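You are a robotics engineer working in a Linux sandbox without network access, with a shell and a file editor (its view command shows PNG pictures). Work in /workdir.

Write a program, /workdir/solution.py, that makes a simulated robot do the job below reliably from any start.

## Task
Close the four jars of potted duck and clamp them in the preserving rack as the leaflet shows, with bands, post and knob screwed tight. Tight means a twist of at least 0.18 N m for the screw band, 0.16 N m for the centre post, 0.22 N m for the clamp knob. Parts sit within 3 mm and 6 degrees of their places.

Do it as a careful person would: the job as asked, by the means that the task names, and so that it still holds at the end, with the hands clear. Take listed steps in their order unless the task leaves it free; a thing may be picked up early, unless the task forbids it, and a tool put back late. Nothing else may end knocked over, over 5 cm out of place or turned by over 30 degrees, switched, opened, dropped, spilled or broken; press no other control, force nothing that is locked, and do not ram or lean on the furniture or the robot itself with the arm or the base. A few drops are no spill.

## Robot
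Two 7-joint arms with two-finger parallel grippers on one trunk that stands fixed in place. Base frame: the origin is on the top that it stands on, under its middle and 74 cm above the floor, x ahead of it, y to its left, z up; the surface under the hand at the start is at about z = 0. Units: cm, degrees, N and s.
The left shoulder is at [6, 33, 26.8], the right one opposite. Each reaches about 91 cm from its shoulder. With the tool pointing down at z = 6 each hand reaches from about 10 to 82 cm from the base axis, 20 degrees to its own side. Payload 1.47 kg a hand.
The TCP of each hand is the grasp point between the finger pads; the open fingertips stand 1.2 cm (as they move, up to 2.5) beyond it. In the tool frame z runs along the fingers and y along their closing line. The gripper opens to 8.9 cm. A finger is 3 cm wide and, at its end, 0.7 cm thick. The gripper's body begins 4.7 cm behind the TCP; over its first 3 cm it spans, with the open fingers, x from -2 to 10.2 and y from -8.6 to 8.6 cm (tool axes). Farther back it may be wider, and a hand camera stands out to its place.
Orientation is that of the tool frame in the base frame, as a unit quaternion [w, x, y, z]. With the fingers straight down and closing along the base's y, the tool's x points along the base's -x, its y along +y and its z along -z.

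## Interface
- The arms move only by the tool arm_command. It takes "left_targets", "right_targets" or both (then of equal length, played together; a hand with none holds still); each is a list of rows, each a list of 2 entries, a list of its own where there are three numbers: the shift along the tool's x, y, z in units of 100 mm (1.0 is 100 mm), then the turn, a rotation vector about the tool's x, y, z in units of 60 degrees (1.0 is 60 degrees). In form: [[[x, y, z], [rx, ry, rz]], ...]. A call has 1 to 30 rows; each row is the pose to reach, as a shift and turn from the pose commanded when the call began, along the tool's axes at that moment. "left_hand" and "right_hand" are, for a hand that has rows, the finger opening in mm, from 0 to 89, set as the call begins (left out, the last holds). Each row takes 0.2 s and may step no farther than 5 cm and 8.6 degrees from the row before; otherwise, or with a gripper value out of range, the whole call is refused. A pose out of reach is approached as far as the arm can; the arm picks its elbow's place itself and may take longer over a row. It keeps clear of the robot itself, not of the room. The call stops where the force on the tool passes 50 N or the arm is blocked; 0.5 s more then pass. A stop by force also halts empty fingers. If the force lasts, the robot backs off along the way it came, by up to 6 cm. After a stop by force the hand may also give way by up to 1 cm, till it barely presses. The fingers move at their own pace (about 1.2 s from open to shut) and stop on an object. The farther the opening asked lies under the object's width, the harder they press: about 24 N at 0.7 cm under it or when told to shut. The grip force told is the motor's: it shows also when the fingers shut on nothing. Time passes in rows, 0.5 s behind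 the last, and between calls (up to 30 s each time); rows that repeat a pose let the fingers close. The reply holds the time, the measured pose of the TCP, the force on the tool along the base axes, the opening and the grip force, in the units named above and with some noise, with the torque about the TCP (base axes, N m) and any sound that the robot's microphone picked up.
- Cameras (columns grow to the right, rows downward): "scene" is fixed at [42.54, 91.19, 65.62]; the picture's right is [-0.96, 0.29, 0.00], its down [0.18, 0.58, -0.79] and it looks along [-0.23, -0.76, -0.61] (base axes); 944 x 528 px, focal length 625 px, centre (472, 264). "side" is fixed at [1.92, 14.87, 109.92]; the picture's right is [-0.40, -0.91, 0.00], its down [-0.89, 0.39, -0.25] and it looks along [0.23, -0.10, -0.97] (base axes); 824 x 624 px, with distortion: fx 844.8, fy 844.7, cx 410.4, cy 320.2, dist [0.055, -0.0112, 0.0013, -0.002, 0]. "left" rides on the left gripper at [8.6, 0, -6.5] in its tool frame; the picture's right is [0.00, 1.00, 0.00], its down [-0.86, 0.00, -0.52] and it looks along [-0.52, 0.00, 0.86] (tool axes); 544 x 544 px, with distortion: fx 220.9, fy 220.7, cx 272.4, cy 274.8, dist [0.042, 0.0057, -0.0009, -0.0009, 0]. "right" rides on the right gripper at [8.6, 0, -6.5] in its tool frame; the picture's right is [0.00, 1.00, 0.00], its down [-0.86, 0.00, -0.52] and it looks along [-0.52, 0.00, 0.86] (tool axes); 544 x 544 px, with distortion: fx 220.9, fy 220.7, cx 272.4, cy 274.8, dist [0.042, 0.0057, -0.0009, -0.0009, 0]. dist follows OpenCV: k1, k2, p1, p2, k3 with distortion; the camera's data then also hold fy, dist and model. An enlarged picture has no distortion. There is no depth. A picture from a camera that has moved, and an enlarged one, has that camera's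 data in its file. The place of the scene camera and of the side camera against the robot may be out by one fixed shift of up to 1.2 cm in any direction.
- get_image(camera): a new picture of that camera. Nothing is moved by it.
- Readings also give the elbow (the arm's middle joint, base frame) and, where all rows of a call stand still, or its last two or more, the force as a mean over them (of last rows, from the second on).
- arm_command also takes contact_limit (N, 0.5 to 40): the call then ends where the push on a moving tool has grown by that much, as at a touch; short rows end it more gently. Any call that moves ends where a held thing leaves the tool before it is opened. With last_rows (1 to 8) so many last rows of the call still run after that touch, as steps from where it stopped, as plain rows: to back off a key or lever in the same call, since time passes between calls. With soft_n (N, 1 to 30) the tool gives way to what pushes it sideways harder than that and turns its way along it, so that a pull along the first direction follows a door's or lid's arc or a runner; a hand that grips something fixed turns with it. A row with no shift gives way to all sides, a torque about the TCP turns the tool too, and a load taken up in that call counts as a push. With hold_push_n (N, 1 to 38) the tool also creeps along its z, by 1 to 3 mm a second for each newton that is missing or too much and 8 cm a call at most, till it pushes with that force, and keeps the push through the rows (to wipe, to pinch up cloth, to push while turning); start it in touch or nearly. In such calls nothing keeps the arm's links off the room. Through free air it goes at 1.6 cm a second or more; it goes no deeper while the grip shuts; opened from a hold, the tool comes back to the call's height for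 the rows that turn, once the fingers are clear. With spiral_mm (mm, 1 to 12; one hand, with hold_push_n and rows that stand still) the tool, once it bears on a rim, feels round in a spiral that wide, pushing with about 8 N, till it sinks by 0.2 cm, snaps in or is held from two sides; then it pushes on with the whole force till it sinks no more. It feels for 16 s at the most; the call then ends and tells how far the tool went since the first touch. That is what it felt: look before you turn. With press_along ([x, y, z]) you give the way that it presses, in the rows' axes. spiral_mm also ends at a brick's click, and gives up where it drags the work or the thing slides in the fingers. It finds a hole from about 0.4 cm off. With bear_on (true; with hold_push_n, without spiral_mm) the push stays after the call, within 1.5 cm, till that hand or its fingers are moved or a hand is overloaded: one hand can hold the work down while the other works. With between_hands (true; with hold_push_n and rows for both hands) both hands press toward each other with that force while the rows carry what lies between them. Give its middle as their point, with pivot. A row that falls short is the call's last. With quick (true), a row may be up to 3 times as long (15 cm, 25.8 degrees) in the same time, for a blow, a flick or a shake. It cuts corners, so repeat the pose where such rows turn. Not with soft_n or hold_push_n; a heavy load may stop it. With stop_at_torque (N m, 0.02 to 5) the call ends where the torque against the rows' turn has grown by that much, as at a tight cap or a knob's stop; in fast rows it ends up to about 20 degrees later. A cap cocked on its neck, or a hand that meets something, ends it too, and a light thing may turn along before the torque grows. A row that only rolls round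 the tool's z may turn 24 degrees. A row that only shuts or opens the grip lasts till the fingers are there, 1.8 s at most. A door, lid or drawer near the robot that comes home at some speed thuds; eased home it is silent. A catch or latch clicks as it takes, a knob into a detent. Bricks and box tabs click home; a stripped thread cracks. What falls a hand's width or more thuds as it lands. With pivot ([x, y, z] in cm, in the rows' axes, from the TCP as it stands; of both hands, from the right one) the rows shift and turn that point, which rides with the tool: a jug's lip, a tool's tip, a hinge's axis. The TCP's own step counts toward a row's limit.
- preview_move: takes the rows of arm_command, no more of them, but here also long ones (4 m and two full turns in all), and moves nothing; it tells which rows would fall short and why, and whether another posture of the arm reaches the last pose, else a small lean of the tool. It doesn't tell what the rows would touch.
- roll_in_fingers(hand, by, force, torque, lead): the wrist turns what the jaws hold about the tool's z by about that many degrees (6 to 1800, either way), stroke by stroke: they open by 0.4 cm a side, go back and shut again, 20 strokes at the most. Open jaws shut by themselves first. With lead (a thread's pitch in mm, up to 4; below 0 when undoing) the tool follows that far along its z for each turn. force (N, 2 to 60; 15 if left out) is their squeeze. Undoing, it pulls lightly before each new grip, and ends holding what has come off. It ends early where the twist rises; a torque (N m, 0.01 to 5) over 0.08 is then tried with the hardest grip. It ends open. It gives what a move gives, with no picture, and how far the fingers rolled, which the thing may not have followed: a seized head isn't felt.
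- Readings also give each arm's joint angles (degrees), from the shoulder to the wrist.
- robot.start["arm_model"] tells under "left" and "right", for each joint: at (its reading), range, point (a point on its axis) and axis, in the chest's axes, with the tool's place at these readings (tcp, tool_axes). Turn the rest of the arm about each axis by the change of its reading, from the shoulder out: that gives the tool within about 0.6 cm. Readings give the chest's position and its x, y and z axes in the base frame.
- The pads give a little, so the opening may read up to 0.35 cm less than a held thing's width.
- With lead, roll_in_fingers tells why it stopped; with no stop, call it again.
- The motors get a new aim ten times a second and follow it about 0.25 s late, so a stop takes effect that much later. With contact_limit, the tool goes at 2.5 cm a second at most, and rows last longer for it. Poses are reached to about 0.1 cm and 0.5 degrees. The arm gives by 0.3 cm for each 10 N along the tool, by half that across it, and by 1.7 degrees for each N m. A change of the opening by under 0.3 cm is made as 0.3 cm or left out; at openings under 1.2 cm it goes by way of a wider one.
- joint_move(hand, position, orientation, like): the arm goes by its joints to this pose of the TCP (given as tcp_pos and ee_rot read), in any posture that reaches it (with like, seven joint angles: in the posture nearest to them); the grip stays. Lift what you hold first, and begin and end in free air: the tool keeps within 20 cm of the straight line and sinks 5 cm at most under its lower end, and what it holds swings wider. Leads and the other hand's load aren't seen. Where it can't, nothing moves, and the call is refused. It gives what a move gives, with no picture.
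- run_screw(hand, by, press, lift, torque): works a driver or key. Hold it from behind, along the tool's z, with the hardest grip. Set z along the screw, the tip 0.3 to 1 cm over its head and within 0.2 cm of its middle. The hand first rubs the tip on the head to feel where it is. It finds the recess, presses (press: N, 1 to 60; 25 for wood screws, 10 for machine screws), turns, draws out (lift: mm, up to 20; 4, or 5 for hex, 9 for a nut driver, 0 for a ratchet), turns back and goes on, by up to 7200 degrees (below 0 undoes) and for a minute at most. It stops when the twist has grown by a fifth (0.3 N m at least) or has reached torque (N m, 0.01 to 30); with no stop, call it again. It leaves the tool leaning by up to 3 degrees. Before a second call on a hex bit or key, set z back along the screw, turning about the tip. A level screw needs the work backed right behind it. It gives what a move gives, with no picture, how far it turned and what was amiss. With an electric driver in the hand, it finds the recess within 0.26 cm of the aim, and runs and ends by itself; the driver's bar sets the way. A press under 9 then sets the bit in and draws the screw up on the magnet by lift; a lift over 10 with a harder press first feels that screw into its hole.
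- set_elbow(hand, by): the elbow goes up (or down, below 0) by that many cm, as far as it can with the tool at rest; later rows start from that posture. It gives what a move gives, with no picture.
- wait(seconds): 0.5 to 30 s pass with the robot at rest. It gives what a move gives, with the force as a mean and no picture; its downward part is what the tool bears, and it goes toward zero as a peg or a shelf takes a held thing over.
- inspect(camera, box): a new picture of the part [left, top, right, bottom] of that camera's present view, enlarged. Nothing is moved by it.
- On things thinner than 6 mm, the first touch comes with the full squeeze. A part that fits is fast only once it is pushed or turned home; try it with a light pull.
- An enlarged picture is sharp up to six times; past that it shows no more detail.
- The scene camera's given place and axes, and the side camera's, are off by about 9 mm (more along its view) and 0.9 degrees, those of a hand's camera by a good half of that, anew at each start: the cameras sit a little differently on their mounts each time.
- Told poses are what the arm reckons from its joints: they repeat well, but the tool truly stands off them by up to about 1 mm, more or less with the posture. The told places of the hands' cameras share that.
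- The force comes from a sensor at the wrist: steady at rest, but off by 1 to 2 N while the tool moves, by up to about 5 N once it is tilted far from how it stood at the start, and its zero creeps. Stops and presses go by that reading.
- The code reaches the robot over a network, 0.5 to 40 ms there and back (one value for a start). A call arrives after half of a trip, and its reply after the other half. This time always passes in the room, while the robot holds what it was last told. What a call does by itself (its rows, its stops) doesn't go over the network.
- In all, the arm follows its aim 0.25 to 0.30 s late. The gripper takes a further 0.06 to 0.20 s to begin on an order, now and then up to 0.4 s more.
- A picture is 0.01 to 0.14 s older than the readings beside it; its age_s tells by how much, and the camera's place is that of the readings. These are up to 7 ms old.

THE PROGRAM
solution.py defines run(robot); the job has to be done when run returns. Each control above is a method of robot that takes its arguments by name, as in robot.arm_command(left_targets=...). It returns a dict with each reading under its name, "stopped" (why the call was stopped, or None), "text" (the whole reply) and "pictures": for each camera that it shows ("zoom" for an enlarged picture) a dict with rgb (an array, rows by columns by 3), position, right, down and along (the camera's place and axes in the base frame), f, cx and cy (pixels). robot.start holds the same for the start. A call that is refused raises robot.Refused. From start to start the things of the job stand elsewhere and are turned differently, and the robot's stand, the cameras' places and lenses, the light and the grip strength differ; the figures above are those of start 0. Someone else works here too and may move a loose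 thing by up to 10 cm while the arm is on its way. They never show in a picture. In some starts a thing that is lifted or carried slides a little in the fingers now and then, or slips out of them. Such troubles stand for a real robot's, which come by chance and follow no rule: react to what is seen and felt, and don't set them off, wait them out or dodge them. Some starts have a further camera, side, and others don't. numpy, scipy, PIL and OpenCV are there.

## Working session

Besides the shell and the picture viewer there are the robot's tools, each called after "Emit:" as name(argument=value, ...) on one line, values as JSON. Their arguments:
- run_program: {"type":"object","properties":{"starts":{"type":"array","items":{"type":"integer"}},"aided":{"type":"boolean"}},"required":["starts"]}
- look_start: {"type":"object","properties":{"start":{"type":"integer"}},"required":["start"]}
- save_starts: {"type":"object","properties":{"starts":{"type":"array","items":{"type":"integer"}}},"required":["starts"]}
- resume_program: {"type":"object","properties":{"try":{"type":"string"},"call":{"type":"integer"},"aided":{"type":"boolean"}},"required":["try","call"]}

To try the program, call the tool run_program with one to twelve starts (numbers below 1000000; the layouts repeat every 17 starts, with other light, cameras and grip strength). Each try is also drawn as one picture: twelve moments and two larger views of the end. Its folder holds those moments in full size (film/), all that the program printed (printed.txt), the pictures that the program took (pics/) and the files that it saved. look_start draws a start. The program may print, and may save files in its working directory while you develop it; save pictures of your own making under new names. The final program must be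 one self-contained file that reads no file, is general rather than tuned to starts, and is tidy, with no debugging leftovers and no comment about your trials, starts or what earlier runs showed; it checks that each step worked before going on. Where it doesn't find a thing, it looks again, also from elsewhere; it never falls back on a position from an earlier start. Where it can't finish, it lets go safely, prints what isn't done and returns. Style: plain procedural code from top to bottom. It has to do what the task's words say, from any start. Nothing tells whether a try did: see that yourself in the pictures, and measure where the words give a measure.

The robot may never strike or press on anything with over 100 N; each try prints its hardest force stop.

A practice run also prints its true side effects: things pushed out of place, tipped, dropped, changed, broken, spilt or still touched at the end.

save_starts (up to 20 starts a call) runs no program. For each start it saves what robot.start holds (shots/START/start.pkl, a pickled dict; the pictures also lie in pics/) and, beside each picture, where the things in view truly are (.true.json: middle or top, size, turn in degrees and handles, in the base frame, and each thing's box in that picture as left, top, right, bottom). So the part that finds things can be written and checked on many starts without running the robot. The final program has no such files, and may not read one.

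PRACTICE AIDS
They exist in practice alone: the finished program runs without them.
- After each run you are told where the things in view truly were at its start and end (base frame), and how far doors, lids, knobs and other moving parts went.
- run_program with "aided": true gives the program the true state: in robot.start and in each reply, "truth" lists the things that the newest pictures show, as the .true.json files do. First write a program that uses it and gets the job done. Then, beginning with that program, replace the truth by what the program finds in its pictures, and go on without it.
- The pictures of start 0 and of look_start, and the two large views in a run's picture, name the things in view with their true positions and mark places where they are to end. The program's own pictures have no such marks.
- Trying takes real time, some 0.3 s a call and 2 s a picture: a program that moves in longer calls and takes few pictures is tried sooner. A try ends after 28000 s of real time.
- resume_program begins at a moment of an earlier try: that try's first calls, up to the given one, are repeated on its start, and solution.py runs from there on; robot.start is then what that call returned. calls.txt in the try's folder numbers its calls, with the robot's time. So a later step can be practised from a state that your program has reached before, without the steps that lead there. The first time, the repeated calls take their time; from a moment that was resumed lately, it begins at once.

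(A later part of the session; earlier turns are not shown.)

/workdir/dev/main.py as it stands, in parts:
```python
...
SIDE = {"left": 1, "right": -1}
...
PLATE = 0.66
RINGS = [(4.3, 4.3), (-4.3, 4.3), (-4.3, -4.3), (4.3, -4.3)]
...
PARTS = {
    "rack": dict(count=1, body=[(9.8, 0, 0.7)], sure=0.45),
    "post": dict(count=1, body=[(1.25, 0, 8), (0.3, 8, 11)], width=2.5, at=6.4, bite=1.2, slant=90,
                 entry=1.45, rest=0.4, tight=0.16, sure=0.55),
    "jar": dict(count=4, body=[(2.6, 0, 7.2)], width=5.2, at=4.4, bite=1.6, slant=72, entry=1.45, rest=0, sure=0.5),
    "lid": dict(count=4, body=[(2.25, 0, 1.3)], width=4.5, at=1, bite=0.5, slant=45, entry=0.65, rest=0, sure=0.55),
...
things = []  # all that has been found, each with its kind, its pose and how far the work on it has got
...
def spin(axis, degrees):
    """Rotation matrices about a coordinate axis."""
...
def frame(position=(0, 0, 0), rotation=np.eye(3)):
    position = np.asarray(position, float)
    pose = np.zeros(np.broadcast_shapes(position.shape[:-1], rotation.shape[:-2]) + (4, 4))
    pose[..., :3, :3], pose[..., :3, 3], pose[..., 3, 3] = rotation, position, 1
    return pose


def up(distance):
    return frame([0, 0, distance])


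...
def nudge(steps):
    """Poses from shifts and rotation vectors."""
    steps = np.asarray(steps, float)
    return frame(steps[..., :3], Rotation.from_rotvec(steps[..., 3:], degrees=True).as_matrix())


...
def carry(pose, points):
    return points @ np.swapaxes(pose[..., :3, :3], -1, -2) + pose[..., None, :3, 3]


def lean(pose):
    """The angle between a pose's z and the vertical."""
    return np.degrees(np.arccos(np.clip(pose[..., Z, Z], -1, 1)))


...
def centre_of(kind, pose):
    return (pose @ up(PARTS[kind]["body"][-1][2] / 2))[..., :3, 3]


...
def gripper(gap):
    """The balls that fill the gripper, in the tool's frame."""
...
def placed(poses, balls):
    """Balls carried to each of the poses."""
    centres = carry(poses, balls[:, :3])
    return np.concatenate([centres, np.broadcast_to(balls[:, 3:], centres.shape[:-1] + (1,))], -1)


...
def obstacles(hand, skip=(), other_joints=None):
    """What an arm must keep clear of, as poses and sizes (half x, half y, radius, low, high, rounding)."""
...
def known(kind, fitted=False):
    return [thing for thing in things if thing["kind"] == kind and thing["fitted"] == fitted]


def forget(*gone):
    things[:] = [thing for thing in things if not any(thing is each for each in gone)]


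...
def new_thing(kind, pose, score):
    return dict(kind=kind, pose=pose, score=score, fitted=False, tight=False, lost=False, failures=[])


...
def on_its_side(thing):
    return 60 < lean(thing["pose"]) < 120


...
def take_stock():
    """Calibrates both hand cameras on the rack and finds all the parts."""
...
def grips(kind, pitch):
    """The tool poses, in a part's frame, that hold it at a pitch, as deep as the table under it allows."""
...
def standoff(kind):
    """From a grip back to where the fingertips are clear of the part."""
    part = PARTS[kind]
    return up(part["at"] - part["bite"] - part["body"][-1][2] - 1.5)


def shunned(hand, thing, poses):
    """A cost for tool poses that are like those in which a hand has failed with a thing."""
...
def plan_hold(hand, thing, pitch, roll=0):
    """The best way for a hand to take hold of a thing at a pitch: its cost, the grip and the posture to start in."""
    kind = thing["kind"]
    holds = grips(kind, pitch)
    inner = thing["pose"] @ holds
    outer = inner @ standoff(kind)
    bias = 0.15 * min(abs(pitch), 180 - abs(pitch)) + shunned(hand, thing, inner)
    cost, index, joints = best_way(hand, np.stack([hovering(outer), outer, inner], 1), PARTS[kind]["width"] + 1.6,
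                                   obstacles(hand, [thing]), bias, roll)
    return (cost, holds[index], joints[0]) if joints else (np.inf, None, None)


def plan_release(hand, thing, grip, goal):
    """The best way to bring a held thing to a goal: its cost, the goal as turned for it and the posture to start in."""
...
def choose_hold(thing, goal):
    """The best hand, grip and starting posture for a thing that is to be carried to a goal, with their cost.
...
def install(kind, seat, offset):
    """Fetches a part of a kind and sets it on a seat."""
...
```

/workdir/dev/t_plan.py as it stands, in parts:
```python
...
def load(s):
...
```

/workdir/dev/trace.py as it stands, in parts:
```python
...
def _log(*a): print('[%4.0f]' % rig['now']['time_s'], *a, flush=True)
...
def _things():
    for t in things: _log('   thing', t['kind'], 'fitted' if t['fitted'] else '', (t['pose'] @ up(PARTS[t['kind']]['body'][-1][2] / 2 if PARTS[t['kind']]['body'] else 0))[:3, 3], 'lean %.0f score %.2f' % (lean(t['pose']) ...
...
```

```bash
cd /workdir && awk '$1>=120 && $1<=620' runs/043_start183/calls.txt | awk '{k=$4; if(k==p){n++} else {if(p!="")printf "%s@%s:%sx%d  ", f, t, p, n; p=k;n=1;f=$1;t=$2}} END{print ""}' | fold -w 200; cat dev/t_plan.py; cat dev/trace.py; cat dev/h150.py; cat build.sh
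```

```text
120@164.7:inspectx5  125@173.0:joint_movex2  127@177.8:arm_commandx1  128@177.9:inspectx1  129@181.2:arm_commandx1  130@181.2:inspectx1  131@182.5:arm_commandx5  136@193.2:inspectx1  137@196.3:joint_m
ovex1  138@197.3:arm_commandx1  139@197.4:inspectx14  153@214.4:joint_movex1  154@216.0:arm_commandx1  155@216.0:inspectx1  156@222.9:arm_commandx1  157@223.0:inspectx1  158@224.2:arm_commandx5  163@2
32.3:inspectx1  164@235.1:joint_movex1  165@242.5:arm_commandx6  171@251.7:inspectx9  180@265.6:joint_movex1  181@265.6:inspectx8  189@286.6:joint_movex1  190@286.7:inspectx14  204@305.7:joint_movex3 
 207@310.9:inspectx10  217@332.5:joint_movex1  218@332.6:inspectx11  229@352.8:joint_movex2  231@355.1:inspectx6  237@366.7:joint_movex2  239@370.6:inspectx11  250@384.6:joint_movex2  252@387.7:inspec
tx8  260@401.1:joint_movex1  261@401.1:inspectx11  272@417.0:arm_commandx1  273@417.1:inspectx8  281@430.9:joint_movex4  285@436.9:inspectx12  297@459.2:joint_movex2  299@462.2:inspectx14  313@482.5:j
oint_movex3  316@487.9:inspectx12  328@510.9:joint_movex1  329@510.9:inspectx14  343@532.8:joint_movex2  345@535.8:inspectx6  351@547.9:joint_movex2  353@552.6:inspectx12  365@567.0:joint_movex2  367@
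569.9:inspectx8  375@583.1:joint_movex1  376@583.1:inspectx11  387@597.0:arm_commandx1  388@597.1:inspectx6  394@607.2:joint_movex4  398@613.1:inspectx11  409@631.0:joint_movex2  411@633.9:inspectx14 
 425@650.9:joint_movex3  428@656.2:inspectx11  439@674.2:joint_movex1  440@674.2:inspectx12  452@693.4:joint_movex2  454@695.5:inspectx6  460@705.8:joint_movex2  462@709.7:inspectx13  475@723.2:joint_
movex2  477@726.9:inspectx10  487@740.2:joint_movex1  488@740.2:inspectx11  499@754.9:joint_movex4  503@764.7:arm_commandx1  504@764.8:inspectx1  505@770.3:arm_commandx1  506@770.3:inspectx1  507@771.
5:arm_commandx5  512@782.3:inspectx1  513@784.3:arm_commandx10  523@800.2:inspectx2  525@806.9:arm_commandx1  526@806.9:inspectx1  527@808.3:arm_commandx5  532@816.7:inspectx1  533@818.9:arm_commandx1
  534@821.8:joint_movex1  535@822.8:arm_commandx1  536@822.8:inspectx1  537@826.0:arm_commandx1  538@826.0:inspectx1  539@827.0:arm_commandx2  541@898.3:roll_in_fingersx2  543@933.9:arm_commandx6  549
@942.1:inspectx1  550@948.9:arm_commandx1  551@952.4:joint_movex1  552@954.1:arm_commandx1  553@954.2:inspectx1  554@959.2:arm_commandx1  555@959.2:inspectx1  556@960.6:arm_commandx5  561@970.4:inspec
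tx1  562@974.5:joint_movex1  563@974.6:inspectx2  565@982.0:arm_commandx1  566@982.1:inspectx1  567@983.6:arm_commandx5  572@992.1:inspectx1  573@999.5:arm_commandx1  574@1002.5:joint_movex1  575@1003
.8:arm_commandx1  576@1003.9:inspectx1  577@1009.0:arm_commandx1  578@1009.1:inspectx1  579@1010.5:arm_commandx5  584@1020.0:inspectx1  585@1024.0:joint_movex1  586@1024.0:inspectx2  588@1031.5:arm_co
mmandx1  589@1031.5:inspectx1  590@1033.0:arm_commandx5  595@1041.8:inspectx1  596@1047.4:arm_commandx1  597@1050.6:joint_movex3  600@1057.8:arm_commandx1  601@1057.8:inspectx1  602@1062.8:arm_command
x1  603@1062.8:inspectx1  604@1064.2:arm_commandx5  609@1074.4:inspectx1  610@1077.9:joint_movex2  612@1080.8:inspectx2  614@1089.0:arm_commandx1  615@1089.0:inspectx1  
import sys,pickle,json,glob,time; sys.path.insert(0,'dev')
from main import *
import main
np.set_printoptions(precision=1,suppress=True,linewidth=200)
KIND={'preserving rack':'rack','potted duck jar':'jar','glass lid':'lid','hold-down cross':'cross','screw band':'band','centre post':'post','clamp knob':'knob'}
class R: pass
def load(s):
    r=R(); r.start=pickle.load(open(f'shots/{s}/start.pkl','rb')); begin(r)
    for f in glob.glob(f'shots/{s}/pics/*.true.json'):
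        for t in json.load(open(f))['things']:
            k=KIND[t['name']]; h=PARTS[k]['body'][-1][2]
            p=frame(t['centre'],spin(Z,t['yaw']))@up(-h/2)
            if not any(e['kind']==k and norm(e['pose'][:3,3]-p[:3,3])<1 for e in things):
                things.append(dict(kind=k,pose=p,score=1,fitted=False,failures=[]))
    rack=known('rack')[0]
    things.append(dict(kind='leaflet',pose=frame([min(max(rack['pose'][0,3]+17,48),54),rack['pose'][1,3],0]),score=1,fitted=False,failures=[]))
    return rack
def inst(kind,seat,off):
    goal=seat['pose']@off; t0=time.time()
    plans=[(*choose_hold(t,goal),t) for t in known(kind)]
    if not plans: print('  none',kind); return dict(pose=goal)
    c,p,t=min(plans,key=lambda e:e[0])
    if p is None: print('  INFEASIBLE',kind,t['pose'][:3,3])
    else: print('  %s%s %s c%.0f p%.0f'%(kind,t['pose'][:2,3],p[0][0],c,180-lean(p[1])),'%.0fs'%(time.time()-t0),end=';')
    t['pose']=goal; t['fitted']=True
    if kind in('post','band','knob'):
        print(' turn',['%.0f'%plan_hold(h,t,0,180 if kind=='band' else 90)[0] for h in SIDE],end=';')
    return t
if __name__=='__main__':
  for s in map(int,sys.argv[1:]):
    rack=load(s); print('start',s,rack['pose'][:2,3],len(things))
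    post=inst('post',rack,up(PLATE))
    jars=[inst('jar',rack,frame([x,y,PLATE])) for x,y in RINGS];print()
    lids=[inst('lid',j,up(6.56)) for j in jars];print()
    bands=[inst('band',l,up(-0.51)) for l in lids];print()
    cross=inst('cross',post,up(8.14)); inst('knob',cross,up(1.8));print()


# ================= development tracing =================
import pickle, time, traceback
np.set_printoptions(precision=2, suppress=True, linewidth=200)
_t = dict(n=0)
def _log(*a): print('[%4.0f]' % rig['now']['time_s'], *a, flush=True)
def _pose(p): return '%s lean %.1f' % (p[:3, 3], lean(p))
def _draw(view, kind, pose, name):
    im = (255 * (view['rgb'][:, :, ::-1] / 255.) ** 0.8).astype(np.uint8).copy()
    for u in pixels(view, pose, outline(LOOKS[kind], (inv(pose) @ view['pose'])[:3, 3])[0]):
        cv2.circle(im, (int(u[0]), int(u[1])), 1, (255, 0, 255), -1)
    cv2.imwrite(name + '.jpg', im, [1, 85])
def _things():
    for t in things: _log('   thing', t['kind'], 'fitted' if t['fitted'] else '', (t['pose'] @ up(PARTS[t['kind']]['body'][-1][2] / 2 if PARTS[t['kind']]['body'] else 0))[:3, 3], 'lean %.0f score %.2f' % (lean(t['pose']), t['score']))
_order = order
def order(control, **a):
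    try: s = _order(control, **a)
    except Exception as e:
        _log('REFUSED', control, {k: np.round(v, 1).tolist() if k in ('position', 'like') else v for k, v in a.items() if 'targets' not in k}, str(e)[:200]); raise
    n = rig['now']; h = a.get('hand') or ('left' if 'left_targets' in a else 'right')
    skip = ('time_s', 'left_', 'right_', 'chest')
    ex = ' | '.join(l for l in n['text'].split('\n') if l and not l.startswith(skip) and 'allow a turn' not in l)
    q = np.array(n[h + '_joint angles'])
    d = ' DIFF %.0f' % np.abs(q - a['like']).max() if 'like' in a and np.abs(q - a['like']).max() > 15 else ''
    _log(control[:5], h[0], {k: v for k, v in a.items() if k not in ('hand', 'position', 'orientation', 'like') and 'targets' not in k} or '', n[h + '_tcp_pos'], 'q', q.round().astype(int).tolist(), 'gap', n[h + '_finger_gap'], 'F', n[h + '_wrist_force'], 'Tz', n[h + '_ft_torque'][2], d, 'STOP ' + s if s else '', ex[:250])
    return s
_NAMES = dict(rack='rack', post='post', jar='jar', lid='lid', band='band', cross='cross', knob='knob', leaflet='leaflet')
def enlarged(hand, box):
    r = rig['robot'].inspect(camera=hand, box=[int(edge) for edge in box]); _t['truth'] = r.get('truth')
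    return r['pictures']['zoom']
def _true(kind, p):
    c = (p @ up(PARTS[kind]['body'][-1][2] / 2 if PARTS[kind]['body'] else 0))[:3, 3]
    ts = [t for t in _t.get('truth') or [] if kind in t['name']]
    if not ts: return ''
    t = min(ts, key=lambda t: norm(c - t['centre']))
    return 'TRUE off %s tilt %s yaw %s' % (np.array(t['centre']) - c, t['tilt'], t['yaw'])
def _alltruth(tag, kinds=None):
    if 'truth' not in rig['robot'].start: return
    r = rig['robot'].get_image(camera='scene')
    _log('TRUTH', tag, [(t['name'].split()[-1], t['centre'], t.get('yaw'), t.get('tilt')) for t in r['truth'] if not kinds or t['name'].split()[-1] in kinds])
_fit = fit
def fit(view, kind, pose, spread, *a, **k):
    p, s = _fit(view, kind, pose, spread, *a, **k)
    if view['rgb'].shape[1] < 1000:
        _t['n'] += 1; d = inv(pose) @ p
        _log('  fit#%d' % _t['n'], kind, _pose(p), 'score %.2f' % s, 'delta', as_step(d), _true(kind, p)); _draw(view, kind, p, 'fit%03d_%s' % (_t['n'], kind))
    return p, s
_calibrate = calibrate
def calibrate(hand, rack):
    ok = _calibrate(hand, rack); _log('MOUNT', hand, ok, as_step(rig['mount'][hand]).round(4).tolist()); return ok

def _wrap(name, show):
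    f = globals()[name]
    def g(*a, **k):
        _log('>>', name, show(*a, **k)); r = f(*a, **k)
        _log('<<', name, r if isinstance(r, (bool, np.bool_)) else '')
        if isinstance(r, (bool, np.bool_)) and not r: _alltruth(name)
        return r
    globals()[name] = g
def _wrap2(name):
    f = globals()[name]
    def g(hand, thing):
        ks = ('rack', 'post', 'knob', 'cross') if thing['kind'] != 'band' else None
        if ks: _alltruth('before twist', ks)
        r = f(hand, thing)
        if ks: _alltruth('after twist', ks)
        return r
    globals()[name] = g
_wrap('install', lambda kind, *a, **k: kind)
_wrap('pick_up', lambda hand, thing, grip, *a: '%s %s %s pitch %.0f' % (hand, thing['kind'], _pose(thing['pose']), 180 - lean(grip)))
_wrap('set_on', lambda hand, *a: hand)
_wrap('lower_onto', lambda hand, goal: '%s goal %s' % (hand, goal[:3, 3]))
_wrap('screw_home', lambda thing: thing['kind'])
_wrap('run_down', lambda *a: '')
_wrap('tighten', lambda *a: '')
_wrap2('twist_tight')
_wrap('twist_tight', lambda hand, thing: hand + ' ' + thing['kind'])
_wrap('put_down', lambda hand, **k: hand)
_wrap('draw_out', lambda thing: thing['kind'] + ' ' + _pose(thing['pose']))
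_wrap('make_room', lambda thing: thing['kind'])
_wrap('pass_over', lambda hand: hand)
_wrap('search', lambda hand, kind: hand + ' ' + kind)
_look_for = look_for
def look_for(hand, kind):
    f = _look_for(hand, kind); _log('FINDS', hand, kind, ['%s lean %.0f %.2f %s' % (centre_of(kind, t['pose']), lean(t['pose']), t['score'], _true(kind, t['pose'])) for t in f]); return f
_wrap('find_rack_again', lambda: '')
_wrap('gone_down', lambda *a: '')
_wrap('steady', lambda hand, *a: hand)
_wrap('look_around', lambda hand, kinds: '%s %s' % (hand, kinds))
_run = run
def run(robot):
    import sys
    try: _run(robot)
    except Exception: traceback.print_exc(file=sys.stdout)
    _things(); print('-' * 2600)


def assemble():
    M = {'left': [-0.1198, 0.1255, -0.4282, 0.3167, 0.1153, 0.022], 'right': [0.5946, -0.1131, 0.6116, -0.0646, 0.4081, -0.623]}
    rig["mount"] = {h: nudge(M[h]) for h in SIDE}
    rack = new_thing("rack", frame([35.3, 22.7, 0], spin(Z, 13)), 1)
    things.extend([rack, new_thing("leaflet", nudge([53.12, 22.06, -0.73, -0.95, -2.41, -0.25]), 1)])
    def put(kind, pose):
        t = new_thing(kind, pose, 1); t["fitted"] = t["tight"] = True; things.append(t); return t
    post = put("post", rack["pose"] @ up(PLATE))
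    for x, y in RINGS:
        jar = put("jar", rack["pose"] @ frame([x, y, PLATE])); lid = put("lid", jar["pose"] @ up(6.56)); put("band", lid["pose"] @ up(-0.51))
    cross = put("cross", post["pose"] @ up(8.14))
    screw_home(install("knob", cross, up(1.8)))
_begin = begin
def begin(robot):
    for h in SIDE:
        robot.start.setdefault("pictures", {})[h] = robot.get_image(camera=h)["pictures"][h]
    _begin(robot)
#!/bin/sh
cd /workdir && cat dev/main.py dev/trace.py > solution.py && python3 -c "import ast;ast.parse(open('solution.py').read())" && echo built
```

```bash
cd /workdir && ls shots | tr '\n' ' '; echo; ls runs/043_start183/pics | sed -n '1,3p;100,104p'; ls runs/043_start183/pics | wc -l; ls runs/044_start183/pics; cat dev/t_draw2.py; nproc
```

```text
0 1 10 11 12 13 14 15 16 2 3 4 5 6 7 8 9 
000_left.json
000_left.png
000_right.json
096_zoom.png
097_zoom.json
097_zoom.png
098_zoom.json
098_zoom.png
1082
202_zoom.json
202_zoom.png
203_scene.json
203_scene.png
204_left.json
204_left.png
import sys; sys.path.insert(0,'dev')
from t_plan import *
import main
rack=load(14)
for t in list(things):
    if t['kind'] not in ('rack','leaflet'): forget(t)
b=np.array([11.83,25.49,2.15]); c=np.array([12.21,26.47,2.17])
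t=new_thing('knob',frame(b,spin(Z,bearing(b,c))@spin(Y,89)),1); things.append(t)
radius,length=1.9,2.1
def put(kind, pose):
    t = new_thing(kind, pose, 1); t["fitted"] = t["tight"] = True; things.append(t); return t
rack['pose']=frame([35.3, 22.7, 0], spin(Z, 13))
post = put("post", rack["pose"] @ up(PLATE))
for x, y in RINGS:
    jar = put("jar", rack["pose"] @ frame([x, y, PLATE])); lid = put("lid", jar["pose"] @ up(6.56)); put("band", lid["pose"] @ up(-0.51))
cross = put("cross", post["pose"] @ up(8.14))

def br(hand,joints):
    import inspect; L=inspect.currentframe().f_back.f_locals
    print(hand,L['pull'],L['inner'][L['index']][:3,3],'lean %.0f'%(180-lean(L['inner'][L['index']])),joints.round(),min(p[0] for p in L['plans'])); return False
main.bring=br
t0=time.time(); print(draw_out(t),time.time()-t0); forget(t)
for kind,dist in (('knob',8.2),('band',8.6),('jar',8.7)):
    for a in (-80,-45,0,45):
      for skew in (0,25):
        r,_,L=PARTS[kind]['body'][-1]
        c=np.r_[6+dist*np.cos(np.radians(a)),33+dist*np.sin(np.radians(a)),r]
        t=new_thing(kind,frame(c,spin(Z,a+90+skew)@spin(Y,90))@up(-L/2),1); things.append(t)
        print(kind,a,skew,end=' '); draw_out(t) or print(end=''); forget(t)
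2
```

Emit:
save_starts(starts=[183])

```text
shots/183: start.pkl, pics/000_scene.true.json, pics/000_right.true.json, pics/000_left.true.json, pics/000_side.true.json
```

```bash
cd /workdir && cat > dev/t183.py <<'E'
import sys; sys.path.insert(0,'dev')
from t_plan import *
rack=load(183)
for t in things: print(t['kind'],t['pose'][:3,3])
post=known('post')[0]
goal=rack['pose']@up(PLATE)
for moved in (0,1):
  if moved:
    b=min(known('band'),key=lambda t:norm(t['pose'][:2,3]-(36.8,2.1))); print('move',b['pose'][:3,3]); b['pose'][:2,3]=(21.2,-6)
  for yaw in (-61,119,29,-151):
    for z in (1.3,1.6):
      post['pose']=frame([36.8,2.1,z],spin(Z,yaw)@spin(Y,85))@up(-5.5)
      t0=time.time(); c,p=choose_hold(post,goal)
      print(moved,yaw,z,'cost %.1f'%c,None if p is None else (p[0],'pitch %.0f'%(180-lean(p[1]))),'%.1fs'%(time.time()-t0))
E
python dev/t183.py
```

```text
rack [34.2 13.5  0.7]
jar [21.  42.7  0.5]
lid [ 23.3 -13.2   1. ]
jar [24.5 31.6  0.9]
lid [ 2.8 -9.8  0. ]
jar [35.9 37.8  0.9]
lid [ 12.9 -23.9   0. ]
jar [34.1 52.9  0.6]
lid [ 26.2 -29.4   1. ]
cross [ 43.8 -11.    0.9]
band [33.2 -6.   0.9]
band [ 47.6 -22.6   0.9]
band [ 36.1 -24.4   0.9]
band [ 33.3 -33.8   0.8]
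post [39.8 48.   0.9]
knob [ 44.7 -29.6   0.9]
leaflet [51.2 13.5  0. ]
0 -61 1.3 cost 13.4 ('left', 'pitch 45') 2.3s
0 -61 1.6 cost 12.0 ('left', 'pitch 45') 1.5s
0 119 1.3 cost 29.5 ('left', 'pitch 90') 1.3s
0 119 1.6 cost 19.0 ('right', 'pitch 60') 3.0s
0 29 1.3 cost 26.7 ('left', 'pitch 90') 1.4s
0 29 1.6 cost 16.6 ('left', 'pitch 60') 1.8s
0 -151 1.3 cost 19.2 ('left', 'pitch 72') 1.4s
0 -151 1.6 cost 15.8 ('left', 'pitch 60') 1.2s
move [33.2 -6.   0.9]
1 -61 1.3 cost 13.1 ('left', 'pitch 45') 1.9s
1 -61 1.6 cost 11.4 ('right', 'pitch 30') 0.5s
1 119 1.3 cost 27.2 ('left', 'pitch 90') 1.2s
1 119 1.6 cost 19.0 ('right', 'pitch 60') 2.9s
1 29 1.3 cost 24.5 ('left', 'pitch 90') 1.2s
1 29 1.6 cost 16.6 ('left', 'pitch 60') 1.7s
1 -151 1.3 cost 19.2 ('left', 'pitch 72') 1.5s
1 -151 1.6 cost 15.7 ('left', 'pitch 60') 1.2s
```

View /workdir/v/p183.png

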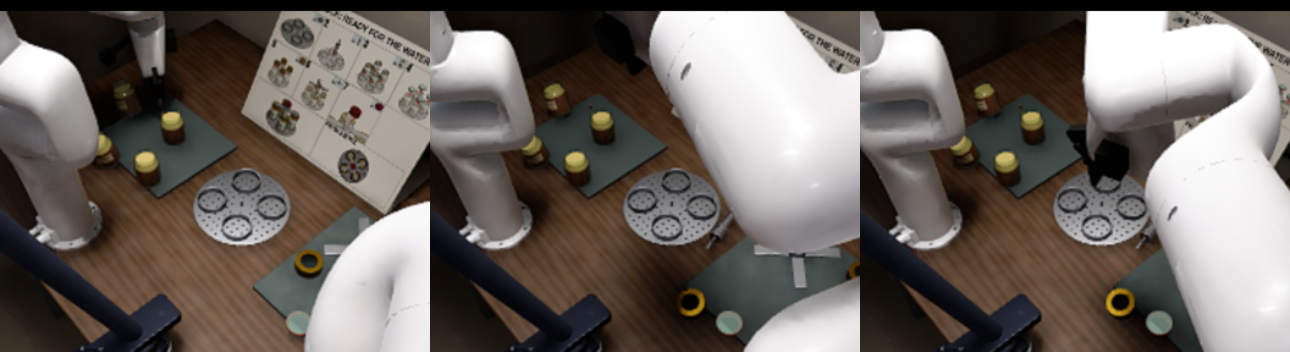

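```bash
cd /workdir && cat > dev/h183.py <<'E'


def assemble():
    global survey
    full = survey
    survey = lambda kinds: full([k for k in kinds if k != "post"])
    take_stock()
    survey = full
    _things()
    rack = known("rack")[0]
    install("post", rack, up(PLATE))
_choose = choose_hold
def choose_hold(thing, goal):
    r = _choose(thing, goal); _log('CHOOSE', thing['kind'], centre_of(thing['kind'], thing['pose']), 'lean %.0f' % lean(thing['pose']), 'score %.2f' % thing['score'], r[0], thing['pose'].round(3).tolist()); return r
_begin = begin
def begin(robot):
    for h in SIDE:
        robot.start.setdefault("pictures", {})[h] = robot.get_image(camera=h)["pictures"][h]
    _begin(robot)
E
cat dev/main.py dev/trace.py dev/h183.py > solution.py && python -c "import ast;ast.parse(open('solution.py').read())" && echo ok
```

```text
ok
```

Emit:
resume_program(try="043_start183", call=170, aided=true)

```text
start 183: the program ran to its end; ended at 1034 s after 534 calls; force stops 0; side effects: none; picture: runs/046_start183/film.png
truly, at the start (base frame, cm): preserving rack middle [34.2, 13.5, 1.0], turned -96.0 degrees; potted duck jar middle [21.0, 42.7, 4.1], turned -40.0 degrees; glass lid middle [23.3, -13.2, 1.6], turned -6.0 degrees; potted duck jar middle [24.5, 31.6, 4.5], turned -141.0 degrees; glass lid middle [2.8, -9.8, 0.7], turned 72.0 degrees; potted duck jar middle [35.9, 37.8, 4.5], turned 77.0 degrees; glass lid middle [12.9, -23.9, 0.7], turned 13.0 degrees; potted duck jar middle [34.1, 52.9, 4.2], turned -81.0 degrees; glass lid middle [26.2, -29.4, 1.6], turned -90.0 degrees; hold-down cross middle [43.8, -11.0, 1.8], turned -90.0 degrees; screw band middle [33.2, -6.0, 2.0], turned 90.0 degrees; screw band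 middle [47.6, -22.6, 2.0], turned -118.0 degrees; screw band middle [36.1, -24.4, 2.0], turned 106.0 degrees; screw band middle [33.3, -33.8, 1.8], turned 160.0 degrees; centre post middle [39.8, 48.0, 6.4], turned 90.0 degrees; clamp knob middle [44.7, -29.6, 2.0], turned -16.0 degrees
truly, at the end (base frame, cm): preserving rack middle [34.2, 13.4, 1.0], turned -96.0 degrees; potted duck jar middle [21.0, 42.7, 4.1], turned -40.0 degrees; glass lid middle [23.3, -13.2, 1.6], turned -6.0 degrees; potted duck jar middle [24.5, 31.6, 4.5], turned -141.0 degrees; glass lid middle [2.8, -9.8, 0.7], turned 72.0 degrees; potted duck jar middle [35.9, 37.8, 4.5], turned 77.0 degrees; glass lid middle [12.9, -23.9, 0.7], turned 13.0 degrees; potted duck jar middle [34.1, 52.9, 4.2], turned -81.0 degrees; glass lid middle [26.2, -29.4, 1.6], turned -90.0 degrees; hold-down cross middle [43.8, -11.0, 1.8], turned -90.0 degrees; screw band middle [21.2, -6.0, 1.6], turned -1.0 degrees; screw band middle [47.6, -22.6, 2.0], turned -118.0 degrees; screw band middle [36.1, -24.4, 2.0], turned 106.0 degrees; screw band middle [33.3, -33.8, 1.8], turned 160.0 degrees; centre post middle [34.2, 13.4, 6.6], turned 134.0 degrees; clamp knob middle [44.7, -29.6, 2.0], turned -16.0 degrees
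------------------------------------------------------------------------------------------------------------------------------------------------------------------------------------------------------------------------------------------------------------------------------------------------------------------------------------------------------------------------------------------------------------------------------------------------------------------------------------------------------------------------------------------------------------------------------------------------------------------------------------------------------------------------------------------------------------------------------------------------------------------------------------------------------------------------------------------------------------------------------------------------------------------------------------------------------------------------------------------------------------------------------------------------------------------------------------------------------------------------------------------------------------------------------------------------------------------------------------------------------------------------------------------------------------------------------------------------------------------------------------------------------------------------------------------------------------------------------------------------------------------------------------------------------------------------------------------------------------------------------------------------------------------------------------------------------------------------------------------------------------------------------------------------------------------------------------------------------------------------------------------------------------------------------------------------------------------------------------------------------------------------------------------------------------------------------------------------------------------------------------------------------------------------------------------------------------------------------------------------------------------------------------------------------------------------------------------------------------------------------------------------------------------------------------------------------------------------------------------------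---------------------------------------------------------------------------------------------------
```

```bash
cd /workdir && cp dev/main_043.py solution.py && grep -E "FINDS|CHOOSE|>>|<<|thing post" runs/046_start183/printed.txt | cut -c1-520 | tail -50
```

```text
[ 564] << draw_out False
[ 564] >> make_room post
[ 564] << make_room 
[ 564] >> search left post
[ 578] FINDS left post []
[ 595] FINDS left post []
[ 616] FINDS left post []
[ 639] FINDS right post ['[42.05 -9.21  8.72] lean 19 0.54 TRUE off [-5.25 11.31 -7.42] tilt 85 yaw -61.0', '[ 14.7  -20.88   5.98] lean 31 0.48 TRUE off [22.1  22.98 -4.68] tilt 85 yaw -61.0']
[ 660] FINDS right post ['[21.71 -7.51  7.21] lean 16 0.51 TRUE off [15.09  9.61 -5.91] tilt 85 yaw -61.0']
[ 682] FINDS left post []
[ 698] FINDS left post []
[ 715] FINDS right post ['[36.8   2.23  1.1 ] lean 84 0.69 TRUE off [ 0.   -0.13  0.2 ] tilt 85 yaw -61.0', '[ 26.87 -14.87   7.46] lean 30 0.47 TRUE off [ 9.93 16.97 -6.16] tilt 85 yaw -61.0']
[ 729] FINDS right post ['[41.55 -9.91  8.2 ] lean 23 0.55 TRUE off [-4.75 12.01 -6.9 ] tilt 85 yaw -61.0', '[21.74 -5.66  6.09] lean 14 0.52 TRUE off [15.06  7.76 -4.79] tilt 85 yaw -61.0']
[ 729] << search 
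[ 729] CHOOSE post [36.8   2.23  1.1 ] lean 84 score 0.69 inf [[-0.095, 0.267, -0.959, 42.072], [-0.019, -0.964, -0.266, 3.698], [-0.995, -0.007, 0.096, 0.567], [0.0, 0.0, 0.0, 1.0]]
[ 729] >> draw_out post [42.07  3.7   0.57] lean 84.5
[ 729] << draw_out False
[ 729] >> make_room post
[ 729] << make_room 
[ 729] >> search left post
[ 743] FINDS left post []
[ 761] FINDS left post []
[ 781] FINDS left post []
[ 803] FINDS right post ['[41.82 -9.36  8.69] lean 18 0.50 TRUE off [-5.02 11.46 -7.39] tilt 85 yaw -61.0', '[ 14.83 -20.77   6.28] lean 31 0.50 TRUE off [21.97 22.87 -4.98] tilt 85 yaw -61.0']
[ 824] FINDS right post ['[ 41.81 -12.31   8.99] lean 17 0.51 TRUE off [-5.01 14.41 -7.69] tilt 85 yaw -61.0', '[21.72 -7.58  7.46] lean 17 0.52 TRUE off [15.08  9.68 -6.16] tilt 85 yaw -61.0']
[ 847] FINDS left post []
[ 862] FINDS left post []
[ 881] FINDS right post ['[36.81  2.16  1.15] lean 83 0.67 TRUE off [-0.01 -0.06  0.15] tilt 85 yaw -61.0', '[ 26.17 -15.18   6.79] lean 31 0.49 TRUE off [10.63 17.28 -5.49] tilt 85 yaw -61.0']
[ 894] FINDS right post ['[41.52 -9.92  8.21] lean 22 0.49 TRUE off [-4.72 12.02 -6.91] tilt 85 yaw -61.0', '[ 16.08 -20.42   7.56] lean 35 0.45 TRUE off [20.72 22.52 -6.26] tilt 85 yaw -61.0']
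[ 894] << search 
[ 894] CHOOSE post [36.81  2.16  1.15] lean 83 score 0.67 24.27799212873556 [[-0.119, 0.29, -0.95, 42.033], [-0.027, -0.957, -0.289, 3.75], [-0.992, -0.008, 0.122, 0.481], [0.0, 0.0, 0.0, 1.0]]
[ 894] >> pick_up left post [42.03  3.75  0.48] lean 83.0 pitch 90
[ 936] << pick_up True
[ 936] >> set_on left
[ 954] << set_on False
[ 954] >> put_down left
[ 972] << put_down 
[ 972] >> find_rack_again 
[ 977] >> look_around left ['rack']
[ 977] << look_around 
[ 977] << find_rack_again 
[ 977] CHOOSE post [42.07  3.62  6.22] lean 0 score 0.67 0.23776201782097944 [[0.26, -0.966, -0.0, 42.076], [0.966, 0.26, -0.0, 3.618], [0.0, -0.0, 1.0, 0.724], [0.0, 0.0, 0.0, 1.0]]
[ 977] >> pick_up right post [42.08  3.62  0.72] lean 0.0 pitch 0
[1008] << pick_up True
[1008] >> set_on right
[1018] >> lower_onto right goal [34.19 13.49  0.67]
[1024] << lower_onto True
[1028] << set_on True
[1028] << install 
[1034]    thing post fitted [34.19 13.49  6.57] lean 0 score 0.67
```

```bash
cd /workdir && cat > dev/t183b.py <<'E'
import sys; sys.path.insert(0,'dev')
from t_plan import *
rack=load(183)
post=known('post')[0]
b=min(known('band'),key=lambda t:norm(t['pose'][:2,3]-(36.8,2.1))); b['pose'][:2,3]=(21.2,-6)
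P=np.array([[-0.095, 0.267, -0.959, 42.072], [-0.019, -0.964, -0.266, 3.698], [-0.995, -0.007, 0.096, 0.567], [0.0, 0.0, 0.0, 1.0]])
P[:3,:3]=Rotation.from_matrix(P[:3,:3]).as_matrix(); post['pose']=P
print(choose_hold(post,rack['pose']@up(PLATE))[0])
fr,sz=obstacles('left',[post])
for pitch in (45,60,72,90,-90,115):
  for shy in (0,0.35):
    inner=P@grips('post',pitch)@up(-shy)
    balls=placed(inner,gripper(4.1))
    rooms=[]
    for bl in balls:
        local=carry(fr,bl[:,:3]); s=sz[:,None]
        flat = norm(np.maximum(np.abs(local[..., :2]) - s[..., :2], 0), axis=-1) - s[..., 2]
        tall = np.maximum(s[..., 3] - local[..., Z], local[..., Z] - s[..., 4])
        room = (np.hypot(np.maximum(flat, 0), np.maximum(tall, 0)) - s[..., 5] - bl[:, 3]).min(1)
        rooms.append((room.min(),room.argmin()))
    r,k=max(rooms); print(pitch,shy,'room %.2f'%r,'blocker',inv(fr[k])[:3,3],sz[k])
E
python dev/t183b.py
```

```text
inf
45 0 room -0.40 blocker [34.2 13.5  0.7] [0.  0.  9.8 0.  0.7 0. ]
45 0.35 room -0.40 blocker [34.2 13.5  0.7] [0.  0.  9.8 0.  0.7 0. ]
60 0 room -0.40 blocker [34.2 13.5  0.7] [0.  0.  9.8 0.  0.7 0. ]
60 0.35 room -0.17 blocker [34.2 13.5  0.7] [0.  0.  9.8 0.  0.7 0. ]
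72 0 room -0.30 blocker [34.2 13.5  0.7] [0.  0.  9.8 0.  0.7 0. ]
72 0.35 room 0.03 blocker [34.2 13.5  0.7] [0.  0.  9.8 0.  0.7 0. ]
90 0 room -0.22 blocker [34.2 13.5  0.7] [0.  0.  9.8 0.  0.7 0. ]
90 0.35 room 0.12 blocker [34.2 13.5  0.7] [0.  0.  9.8 0.  0.7 0. ]
-90 0 room -0.22 blocker [34.2 13.5  0.7] [0.  0.  9.8 0.  0.7 0. ]
-90 0.35 room 0.12 blocker [34.2 13.5  0.7] [0.  0.  9.8 0.  0.7 0. ]
115 0 room -0.40 blocker [34.2 13.5  0.7] [0.  0.  9.8 0.  0.7 0. ]
115 0.35 room -0.40 blocker [34.2 13.5  0.7] [0.  0.  9.8 0.  0.7 0. ]
```

```bash
cd /workdir && sed -i "s/^rack=load(183)/rack=load(183); rack['pose'][2,3]=0/" dev/t183b.py && python dev/t183b.py
```

```text
inf
45 0 room -0.40 blocker [34.2 13.5  0. ] [0.  0.  9.8 0.  0.7 0. ]
45 0.35 room -0.33 blocker [0. 0. 0.] [200. 200.   0.  -9.   0.   0.]
60 0 room -0.40 blocker [0. 0. 0.] [200. 200.   0.  -9.   0.   0.]
60 0.35 room -0.09 blocker [0. 0. 0.] [200. 200.   0.  -9.   0.   0.]
72 0 room -0.22 blocker [0. 0. 0.] [200. 200.   0.  -9.   0.   0.]
72 0.35 room 0.11 blocker [0. 0. 0.] [200. 200.   0.  -9.   0.   0.]
90 0 room -0.14 blocker [0. 0. 0.] [200. 200.   0.  -9.   0.   0.]
90 0.35 room 0.20 blocker [0. 0. 0.] [200. 200.   0.  -9.   0.   0.]
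-90 0 room -0.14 blocker [0. 0. 0.] [200. 200.   0.  -9.   0.   0.]
-90 0.35 room 0.20 blocker [0. 0. 0.] [200. 200.   0.  -9.   0.   0.]
115 0 room -0.40 blocker [34.2 13.5  0. ] [0.  0.  9.8 0.  0.7 0. ]
115 0.35 room -0.38 blocker [0. 0. 0.] [200. 200.   0.  -9.   0.   0.]
```

```bash
cd /workdir && python - <<'E'
s=open('dev/main.py').read()
old='''    """The best way for a hand to take hold of a thing at a pitch: its cost, the grip and the posture to start in."""
    kind = thing["kind"]
    holds = grips(kind, pitch)
    inner = thing["pose"] @ holds
    outer = inner @ standoff(kind)
    bias = 0.15 * min(abs(pitch), 180 - abs(pitch)) + shunned(hand, thing, inner)
'''
new='''    """The best way for a hand to take hold of a thing at a pitch: its cost, the grip and the posture to start in.

    A part that lies on its side may be gripped less deeply, where something is in the way of the fingertips.
    """
    kind = thing["kind"]
    holds = grips(kind, pitch)
    short = np.repeat([0, 0.35] if on_its_side(thing) else [0], len(holds))
    holds = np.resize(holds, (len(short), 4, 4)) @ frame(np.outer(short, (0, 0, -1)))
    inner = thing["pose"] @ holds
    outer = inner @ standoff(kind)
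    bias = 0.15 * min(abs(pitch), 180 - abs(pitch)) + 20 * short + shunned(hand, thing, inner)
'''
assert old in s
open('dev/main.py','w').write(s.replace(old,new))
E
cat > dev/t_mc.py <<'E'
import sys,importlib,pickle,json,glob,time; sys.path.insert(0,'dev')
import numpy as np
m=importlib.import_module(sys.argv[1]); globals().update({k:v for k,v in vars(m).items() if not k.startswith('__')})
np.set_printoptions(precision=1,suppress=True,linewidth=200)
KIND={'preserving rack':'rack','potted duck jar':'jar','glass lid':'lid','hold-down cross':'cross','screw band':'band','centre post':'post','clamp knob':'knob'}
class R: pass
def load(s):
    r=R(); r.start=pickle.load(open(f'shots/{s}/start.pkl','rb')); begin(r)
    for f in glob.glob(f'shots/{s}/pics/*.true.json'):
        for t in json.load(open(f))['things']:
            if t['name'] not in KIND: continue
            k=KIND[t['name']]; h=PARTS[k]['body'][-1][2]
            p=frame(t['centre'],spin(Z,t['yaw']))@up(-h/2)
            if k=='rack': p[2,3]=0
            if not any(e['kind']==k and norm(e['pose'][:3,3]-p[:3,3])<1 for e in things): things.append(new_thing(k,p,1))
    rack=known('rack')[0]
    things.append(new_thing('leaflet',frame([min(max(rack['pose'][0,3]+17,48),54),rack['pose'][1,3],0]),1))
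    return rack
def ground(rack,xy):
    l=carry(inv(rack['pose']),np.c_[xy,np.zeros(len(xy))])[:,:2]
    h=np.where(norm(l,axis=1)<9.75,PLATE,0)
    for c in RINGS:
        r=norm(l-c,axis=1); h=np.where((r>2.6)&(r<3.05),2.06,h)
    return h
S=np.arange(0,11.01,0.2); RAD=np.where(S<5.1,0.9,np.where(S<8,1.25,0.3))
def settle(rack,c,yaw):
    d=np.array([np.cos(yaw),np.sin(yaw)]); n=np.array([-d[1],d[0]]); need=np.zeros(len(S))
    for u in np.linspace(-1,1,15):
        need=np.maximum(need,ground(rack,c+np.outer(S-5,d)+np.outer(u*RAD,n))+RAD*np.sqrt(1-u*u))
    z,t=min(((need-np.sin(t)*(S-5)).max(),t) for t in np.radians(np.arange(-20,21,1.)))
    return frame([*c,z],spin(Z,np.degrees(yaw))@spin(Y,90-np.degrees(t)))@up(-5)
rng=np.random.default_rng(1); bad=0; n=0; short=0
while n<int(sys.argv[2]):
    s=int(rng.integers(17)); rack=load(s); post=known('post')[0]
    a=rng.uniform(0,2*np.pi); mode=n%3
    r=(rng.uniform(11,11.8),rng.uniform(0,10),rng.uniform(10,18))[mode]
    yaw=a+rng.choice([-1,1])*np.pi/2+rng.normal(0,0.1) if mode==0 else rng.uniform(0,2*np.pi)
    c=rack['pose'][:2,3]+r*np.array([np.cos(a),np.sin(a)]); pose=settle(rack,c,yaw); noise=rng.normal(0,[.05,.05,.1,1,1,0])
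    ends=carry(pose,np.array([[0,0,z] for z in (0,3,6,9,11)]))
    if ends[:,0].max()>known('leaflet')[0]['pose'][0,3]-1.3: continue
    if any(norm(ends[:,:2]-t['pose'][:2,3],axis=1).min()<PARTS[t['kind']]['body'][0][0]+1.3 for t in things if t['kind'] not in('rack','leaflet','post')): continue
    post['pose']=frame(noise[:3])@pose@up(5)@nudge([0,0,0,*noise[3:]])@up(-5); n+=1
    cost,p=choose_hold(post,rack['pose']@up(PLATE))
    if p is None: bad+=1; print('none',n,'layout',s,'mode',mode,'r %.1f'%r,centre_of('post',post['pose']),'lean %.0f yaw %.0f'%(lean(post['pose']),np.degrees(yaw)%360),flush=True)
print(sys.argv[1],'no plan',bad,'of',n)
E
export OMP_NUM_THREADS=1; (python dev/t_mc.py main_043 150 > /tmp/mc_old.txt &  python dev/t_mc.py main 150 > /tmp/mc_new.txt; wait); cat /tmp/mc_old.txt /tmp/mc_new.txt
```

```text
none 6 layout 2 mode 2 r 15.8 [32.2 22.9  1.3] lean 85 yaw 301
none 7 layout 0 mode 0 r 11.3 [40.5  9.5  1.2] lean 88 yaw 237
none 11 layout 8 mode 1 r 8.4 [25.2 13.5  2. ] lean 101 yaw 131
none 13 layout 1 mode 0 r 11.1 [38.6 30.8  1.3] lean 88 yaw 344
none 22 layout 11 mode 0 r 11.0 [25.5  2.9  1.3] lean 86 yaw 310
none 25 layout 3 mode 0 r 11.0 [49.5 15.1  1.4] lean 86 yaw 105
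none 28 layout 4 mode 0 r 11.1 [31.1 26.3  1.3] lean 88 yaw 190
none 34 layout 7 mode 0 r 11.4 [32.7 15.   1.3] lean 86 yaw 142
none 46 layout 4 mode 0 r 11.7 [45.1  9.8  1.1] lean 89 yaw 67
none 49 layout 10 mode 0 r 11.4 [44.3 20.1  1.4] lean 86 yaw 314
none 55 layout 6 mode 0 r 11.6 [41.  19.3  1.2] lean 86 yaw 138
none 58 layout 2 mode 0 r 11.3 [45.7  7.9  1.1] lean 88 yaw 275
none 76 layout 15 mode 0 r 11.3 [40.6 30.2  1.4] lean 85 yaw 326
none 78 layout 10 mode 2 r 16.6 [23.6 25.2  1.2] lean 88 yaw 163
none 82 layout 12 mode 0 r 11.3 [39.1 44.   1.2] lean 86 yaw 315
none 85 layout 5 mode 0 r 11.3 [30.1 12.9  1.2] lean 87 yaw 145
none 87 layout 13 mode 2 r 15.6 [26.8 27.1  1.2] lean 86 yaw 21
none 103 layout 2 mode 0 r 11.3 [35.8 19.1  1.1] lean 87 yaw 356
none 109 layout 4 mode 0 r 11.1 [27.6  7.7  1.3] lean 87 yaw 310
none 115 layout 3 mode 0 r 11.0 [33.   1.3  1.2] lean 86 yaw 142
none 121 layout 10 mode 0 r 11.1 [44.1  5.9  1.2] lean 86 yaw 54
none 130 layout 1 mode 0 r 11.4 [25.6 25.5  1.2] lean 90 yaw 57
none 132 layout 7 mode 2 r 13.7 [40.8 37.1  1.3] lean 87 yaw 206
none 133 layout 4 mode 0 r 11.1 [25.6 10.3  1.1] lean 87 yaw 119
none 139 layout 7 mode 0 r 11.2 [48.5 31.2  1.3] lean 88 yaw 304
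main_043 no plan 25 of 150
none 6 layout 2 mode 2 r 15.8 [32.2 22.9  1.3] lean 85 yaw 301
none 28 layout 4 mode 0 r 11.1 [31.1 26.3  1.3] lean 88 yaw 190
none 55 layout 6 mode 0 r 11.6 [41.  19.3  1.2] lean 86 yaw 138
none 78 layout 10 mode 2 r 16.6 [23.6 25.2  1.2] lean 88 yaw 163
none 82 layout 12 mode 0 r 11.3 [39.1 44.   1.2] lean 86 yaw 315
none 85 layout 5 mode 0 r 11.3 [30.1 12.9  1.2] lean 87 yaw 145
none 103 layout 2 mode 0 r 11.3 [35.8 19.1  1.1] lean 87 yaw 356
none 115 layout 3 mode 0 r 11.0 [33.   1.3  1.2] lean 86 yaw 142
none 130 layout 1 mode 0 r 11.4 [25.6 25.5  1.2] lean 90 yaw 57
none 132 layout 7 mode 2 r 13.7 [40.8 37.1  1.3] lean 87 yaw 206
none 133 layout 4 mode 0 r 11.1 [25.6 10.3  1.1] lean 87 yaw 119
none 139 layout 7 mode 0 r 11.2 [48.5 31.2  1.3] lean 88 yaw 304
main no plan 12 of 150
```

```bash
cd /workdir && python - <<'E'
s=open('dev/t_mc.py').read()
s=s.replace("""    cost,p=choose_hold(post,rack['pose']@up(PLATE))
""","""    if len(sys.argv)>3 and str(n) not in sys.argv[3].split(','): continue
    cost,p=choose_hold(post,rack['pose']@up(PLATE))
    for k in range(3*(len(sys.argv)>3)):
        if p: break
        d=lambda o: norm(centre_of(o['kind'],o['pose'])-centre_of('post',post['pose']))
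        near=sorted([o for o in things if o is not post and 'width' in PARTS[o['kind']] and d(o)<11],key=d)
        if not near: break
        forget(near[0]); cost,p=choose_hold(post,rack['pose']@up(PLATE)); print(n,'aside',near[0]['kind'],'%.1f'%d(near[0]),cost)
""")
open('dev/t_mc.py','w').write(s)
E
OMP_NUM_THREADS=1 python dev/t_mc.py main 150 6,28,55,78,82,85,103,115,130,132,133,139
```

```text
6 aside jar 5.9 12.712042232428088
28 aside jar 9.2 39.60488416322038
55 aside jar 10.7 43.360033060891595
78 aside jar 6.4 35.28581078219301
none 82 layout 12 mode 0 r 11.3 [39.1 44.   1.2] lean 86 yaw 315
85 aside band 7.5 inf
none 85 layout 5 mode 0 r 11.3 [30.1 12.9  1.2] lean 87 yaw 145
103 aside jar 5.8 25.346521011688942
115 aside band 7.3 inf
115 aside lid 10.0 inf
none 115 layout 3 mode 0 r 11.0 [33.   1.3  1.2] lean 86 yaw 142
none 130 layout 1 mode 0 r 11.4 [25.6 25.5  1.2] lean 90 yaw 57
132 aside jar 6.6 16.44447435620838
none 133 layout 4 mode 0 r 11.1 [25.6 10.3  1.1] lean 87 yaw 119
none 139 layout 7 mode 0 r 11.2 [48.5 31.2  1.3] lean 88 yaw 304
main no plan 6 of 150
```

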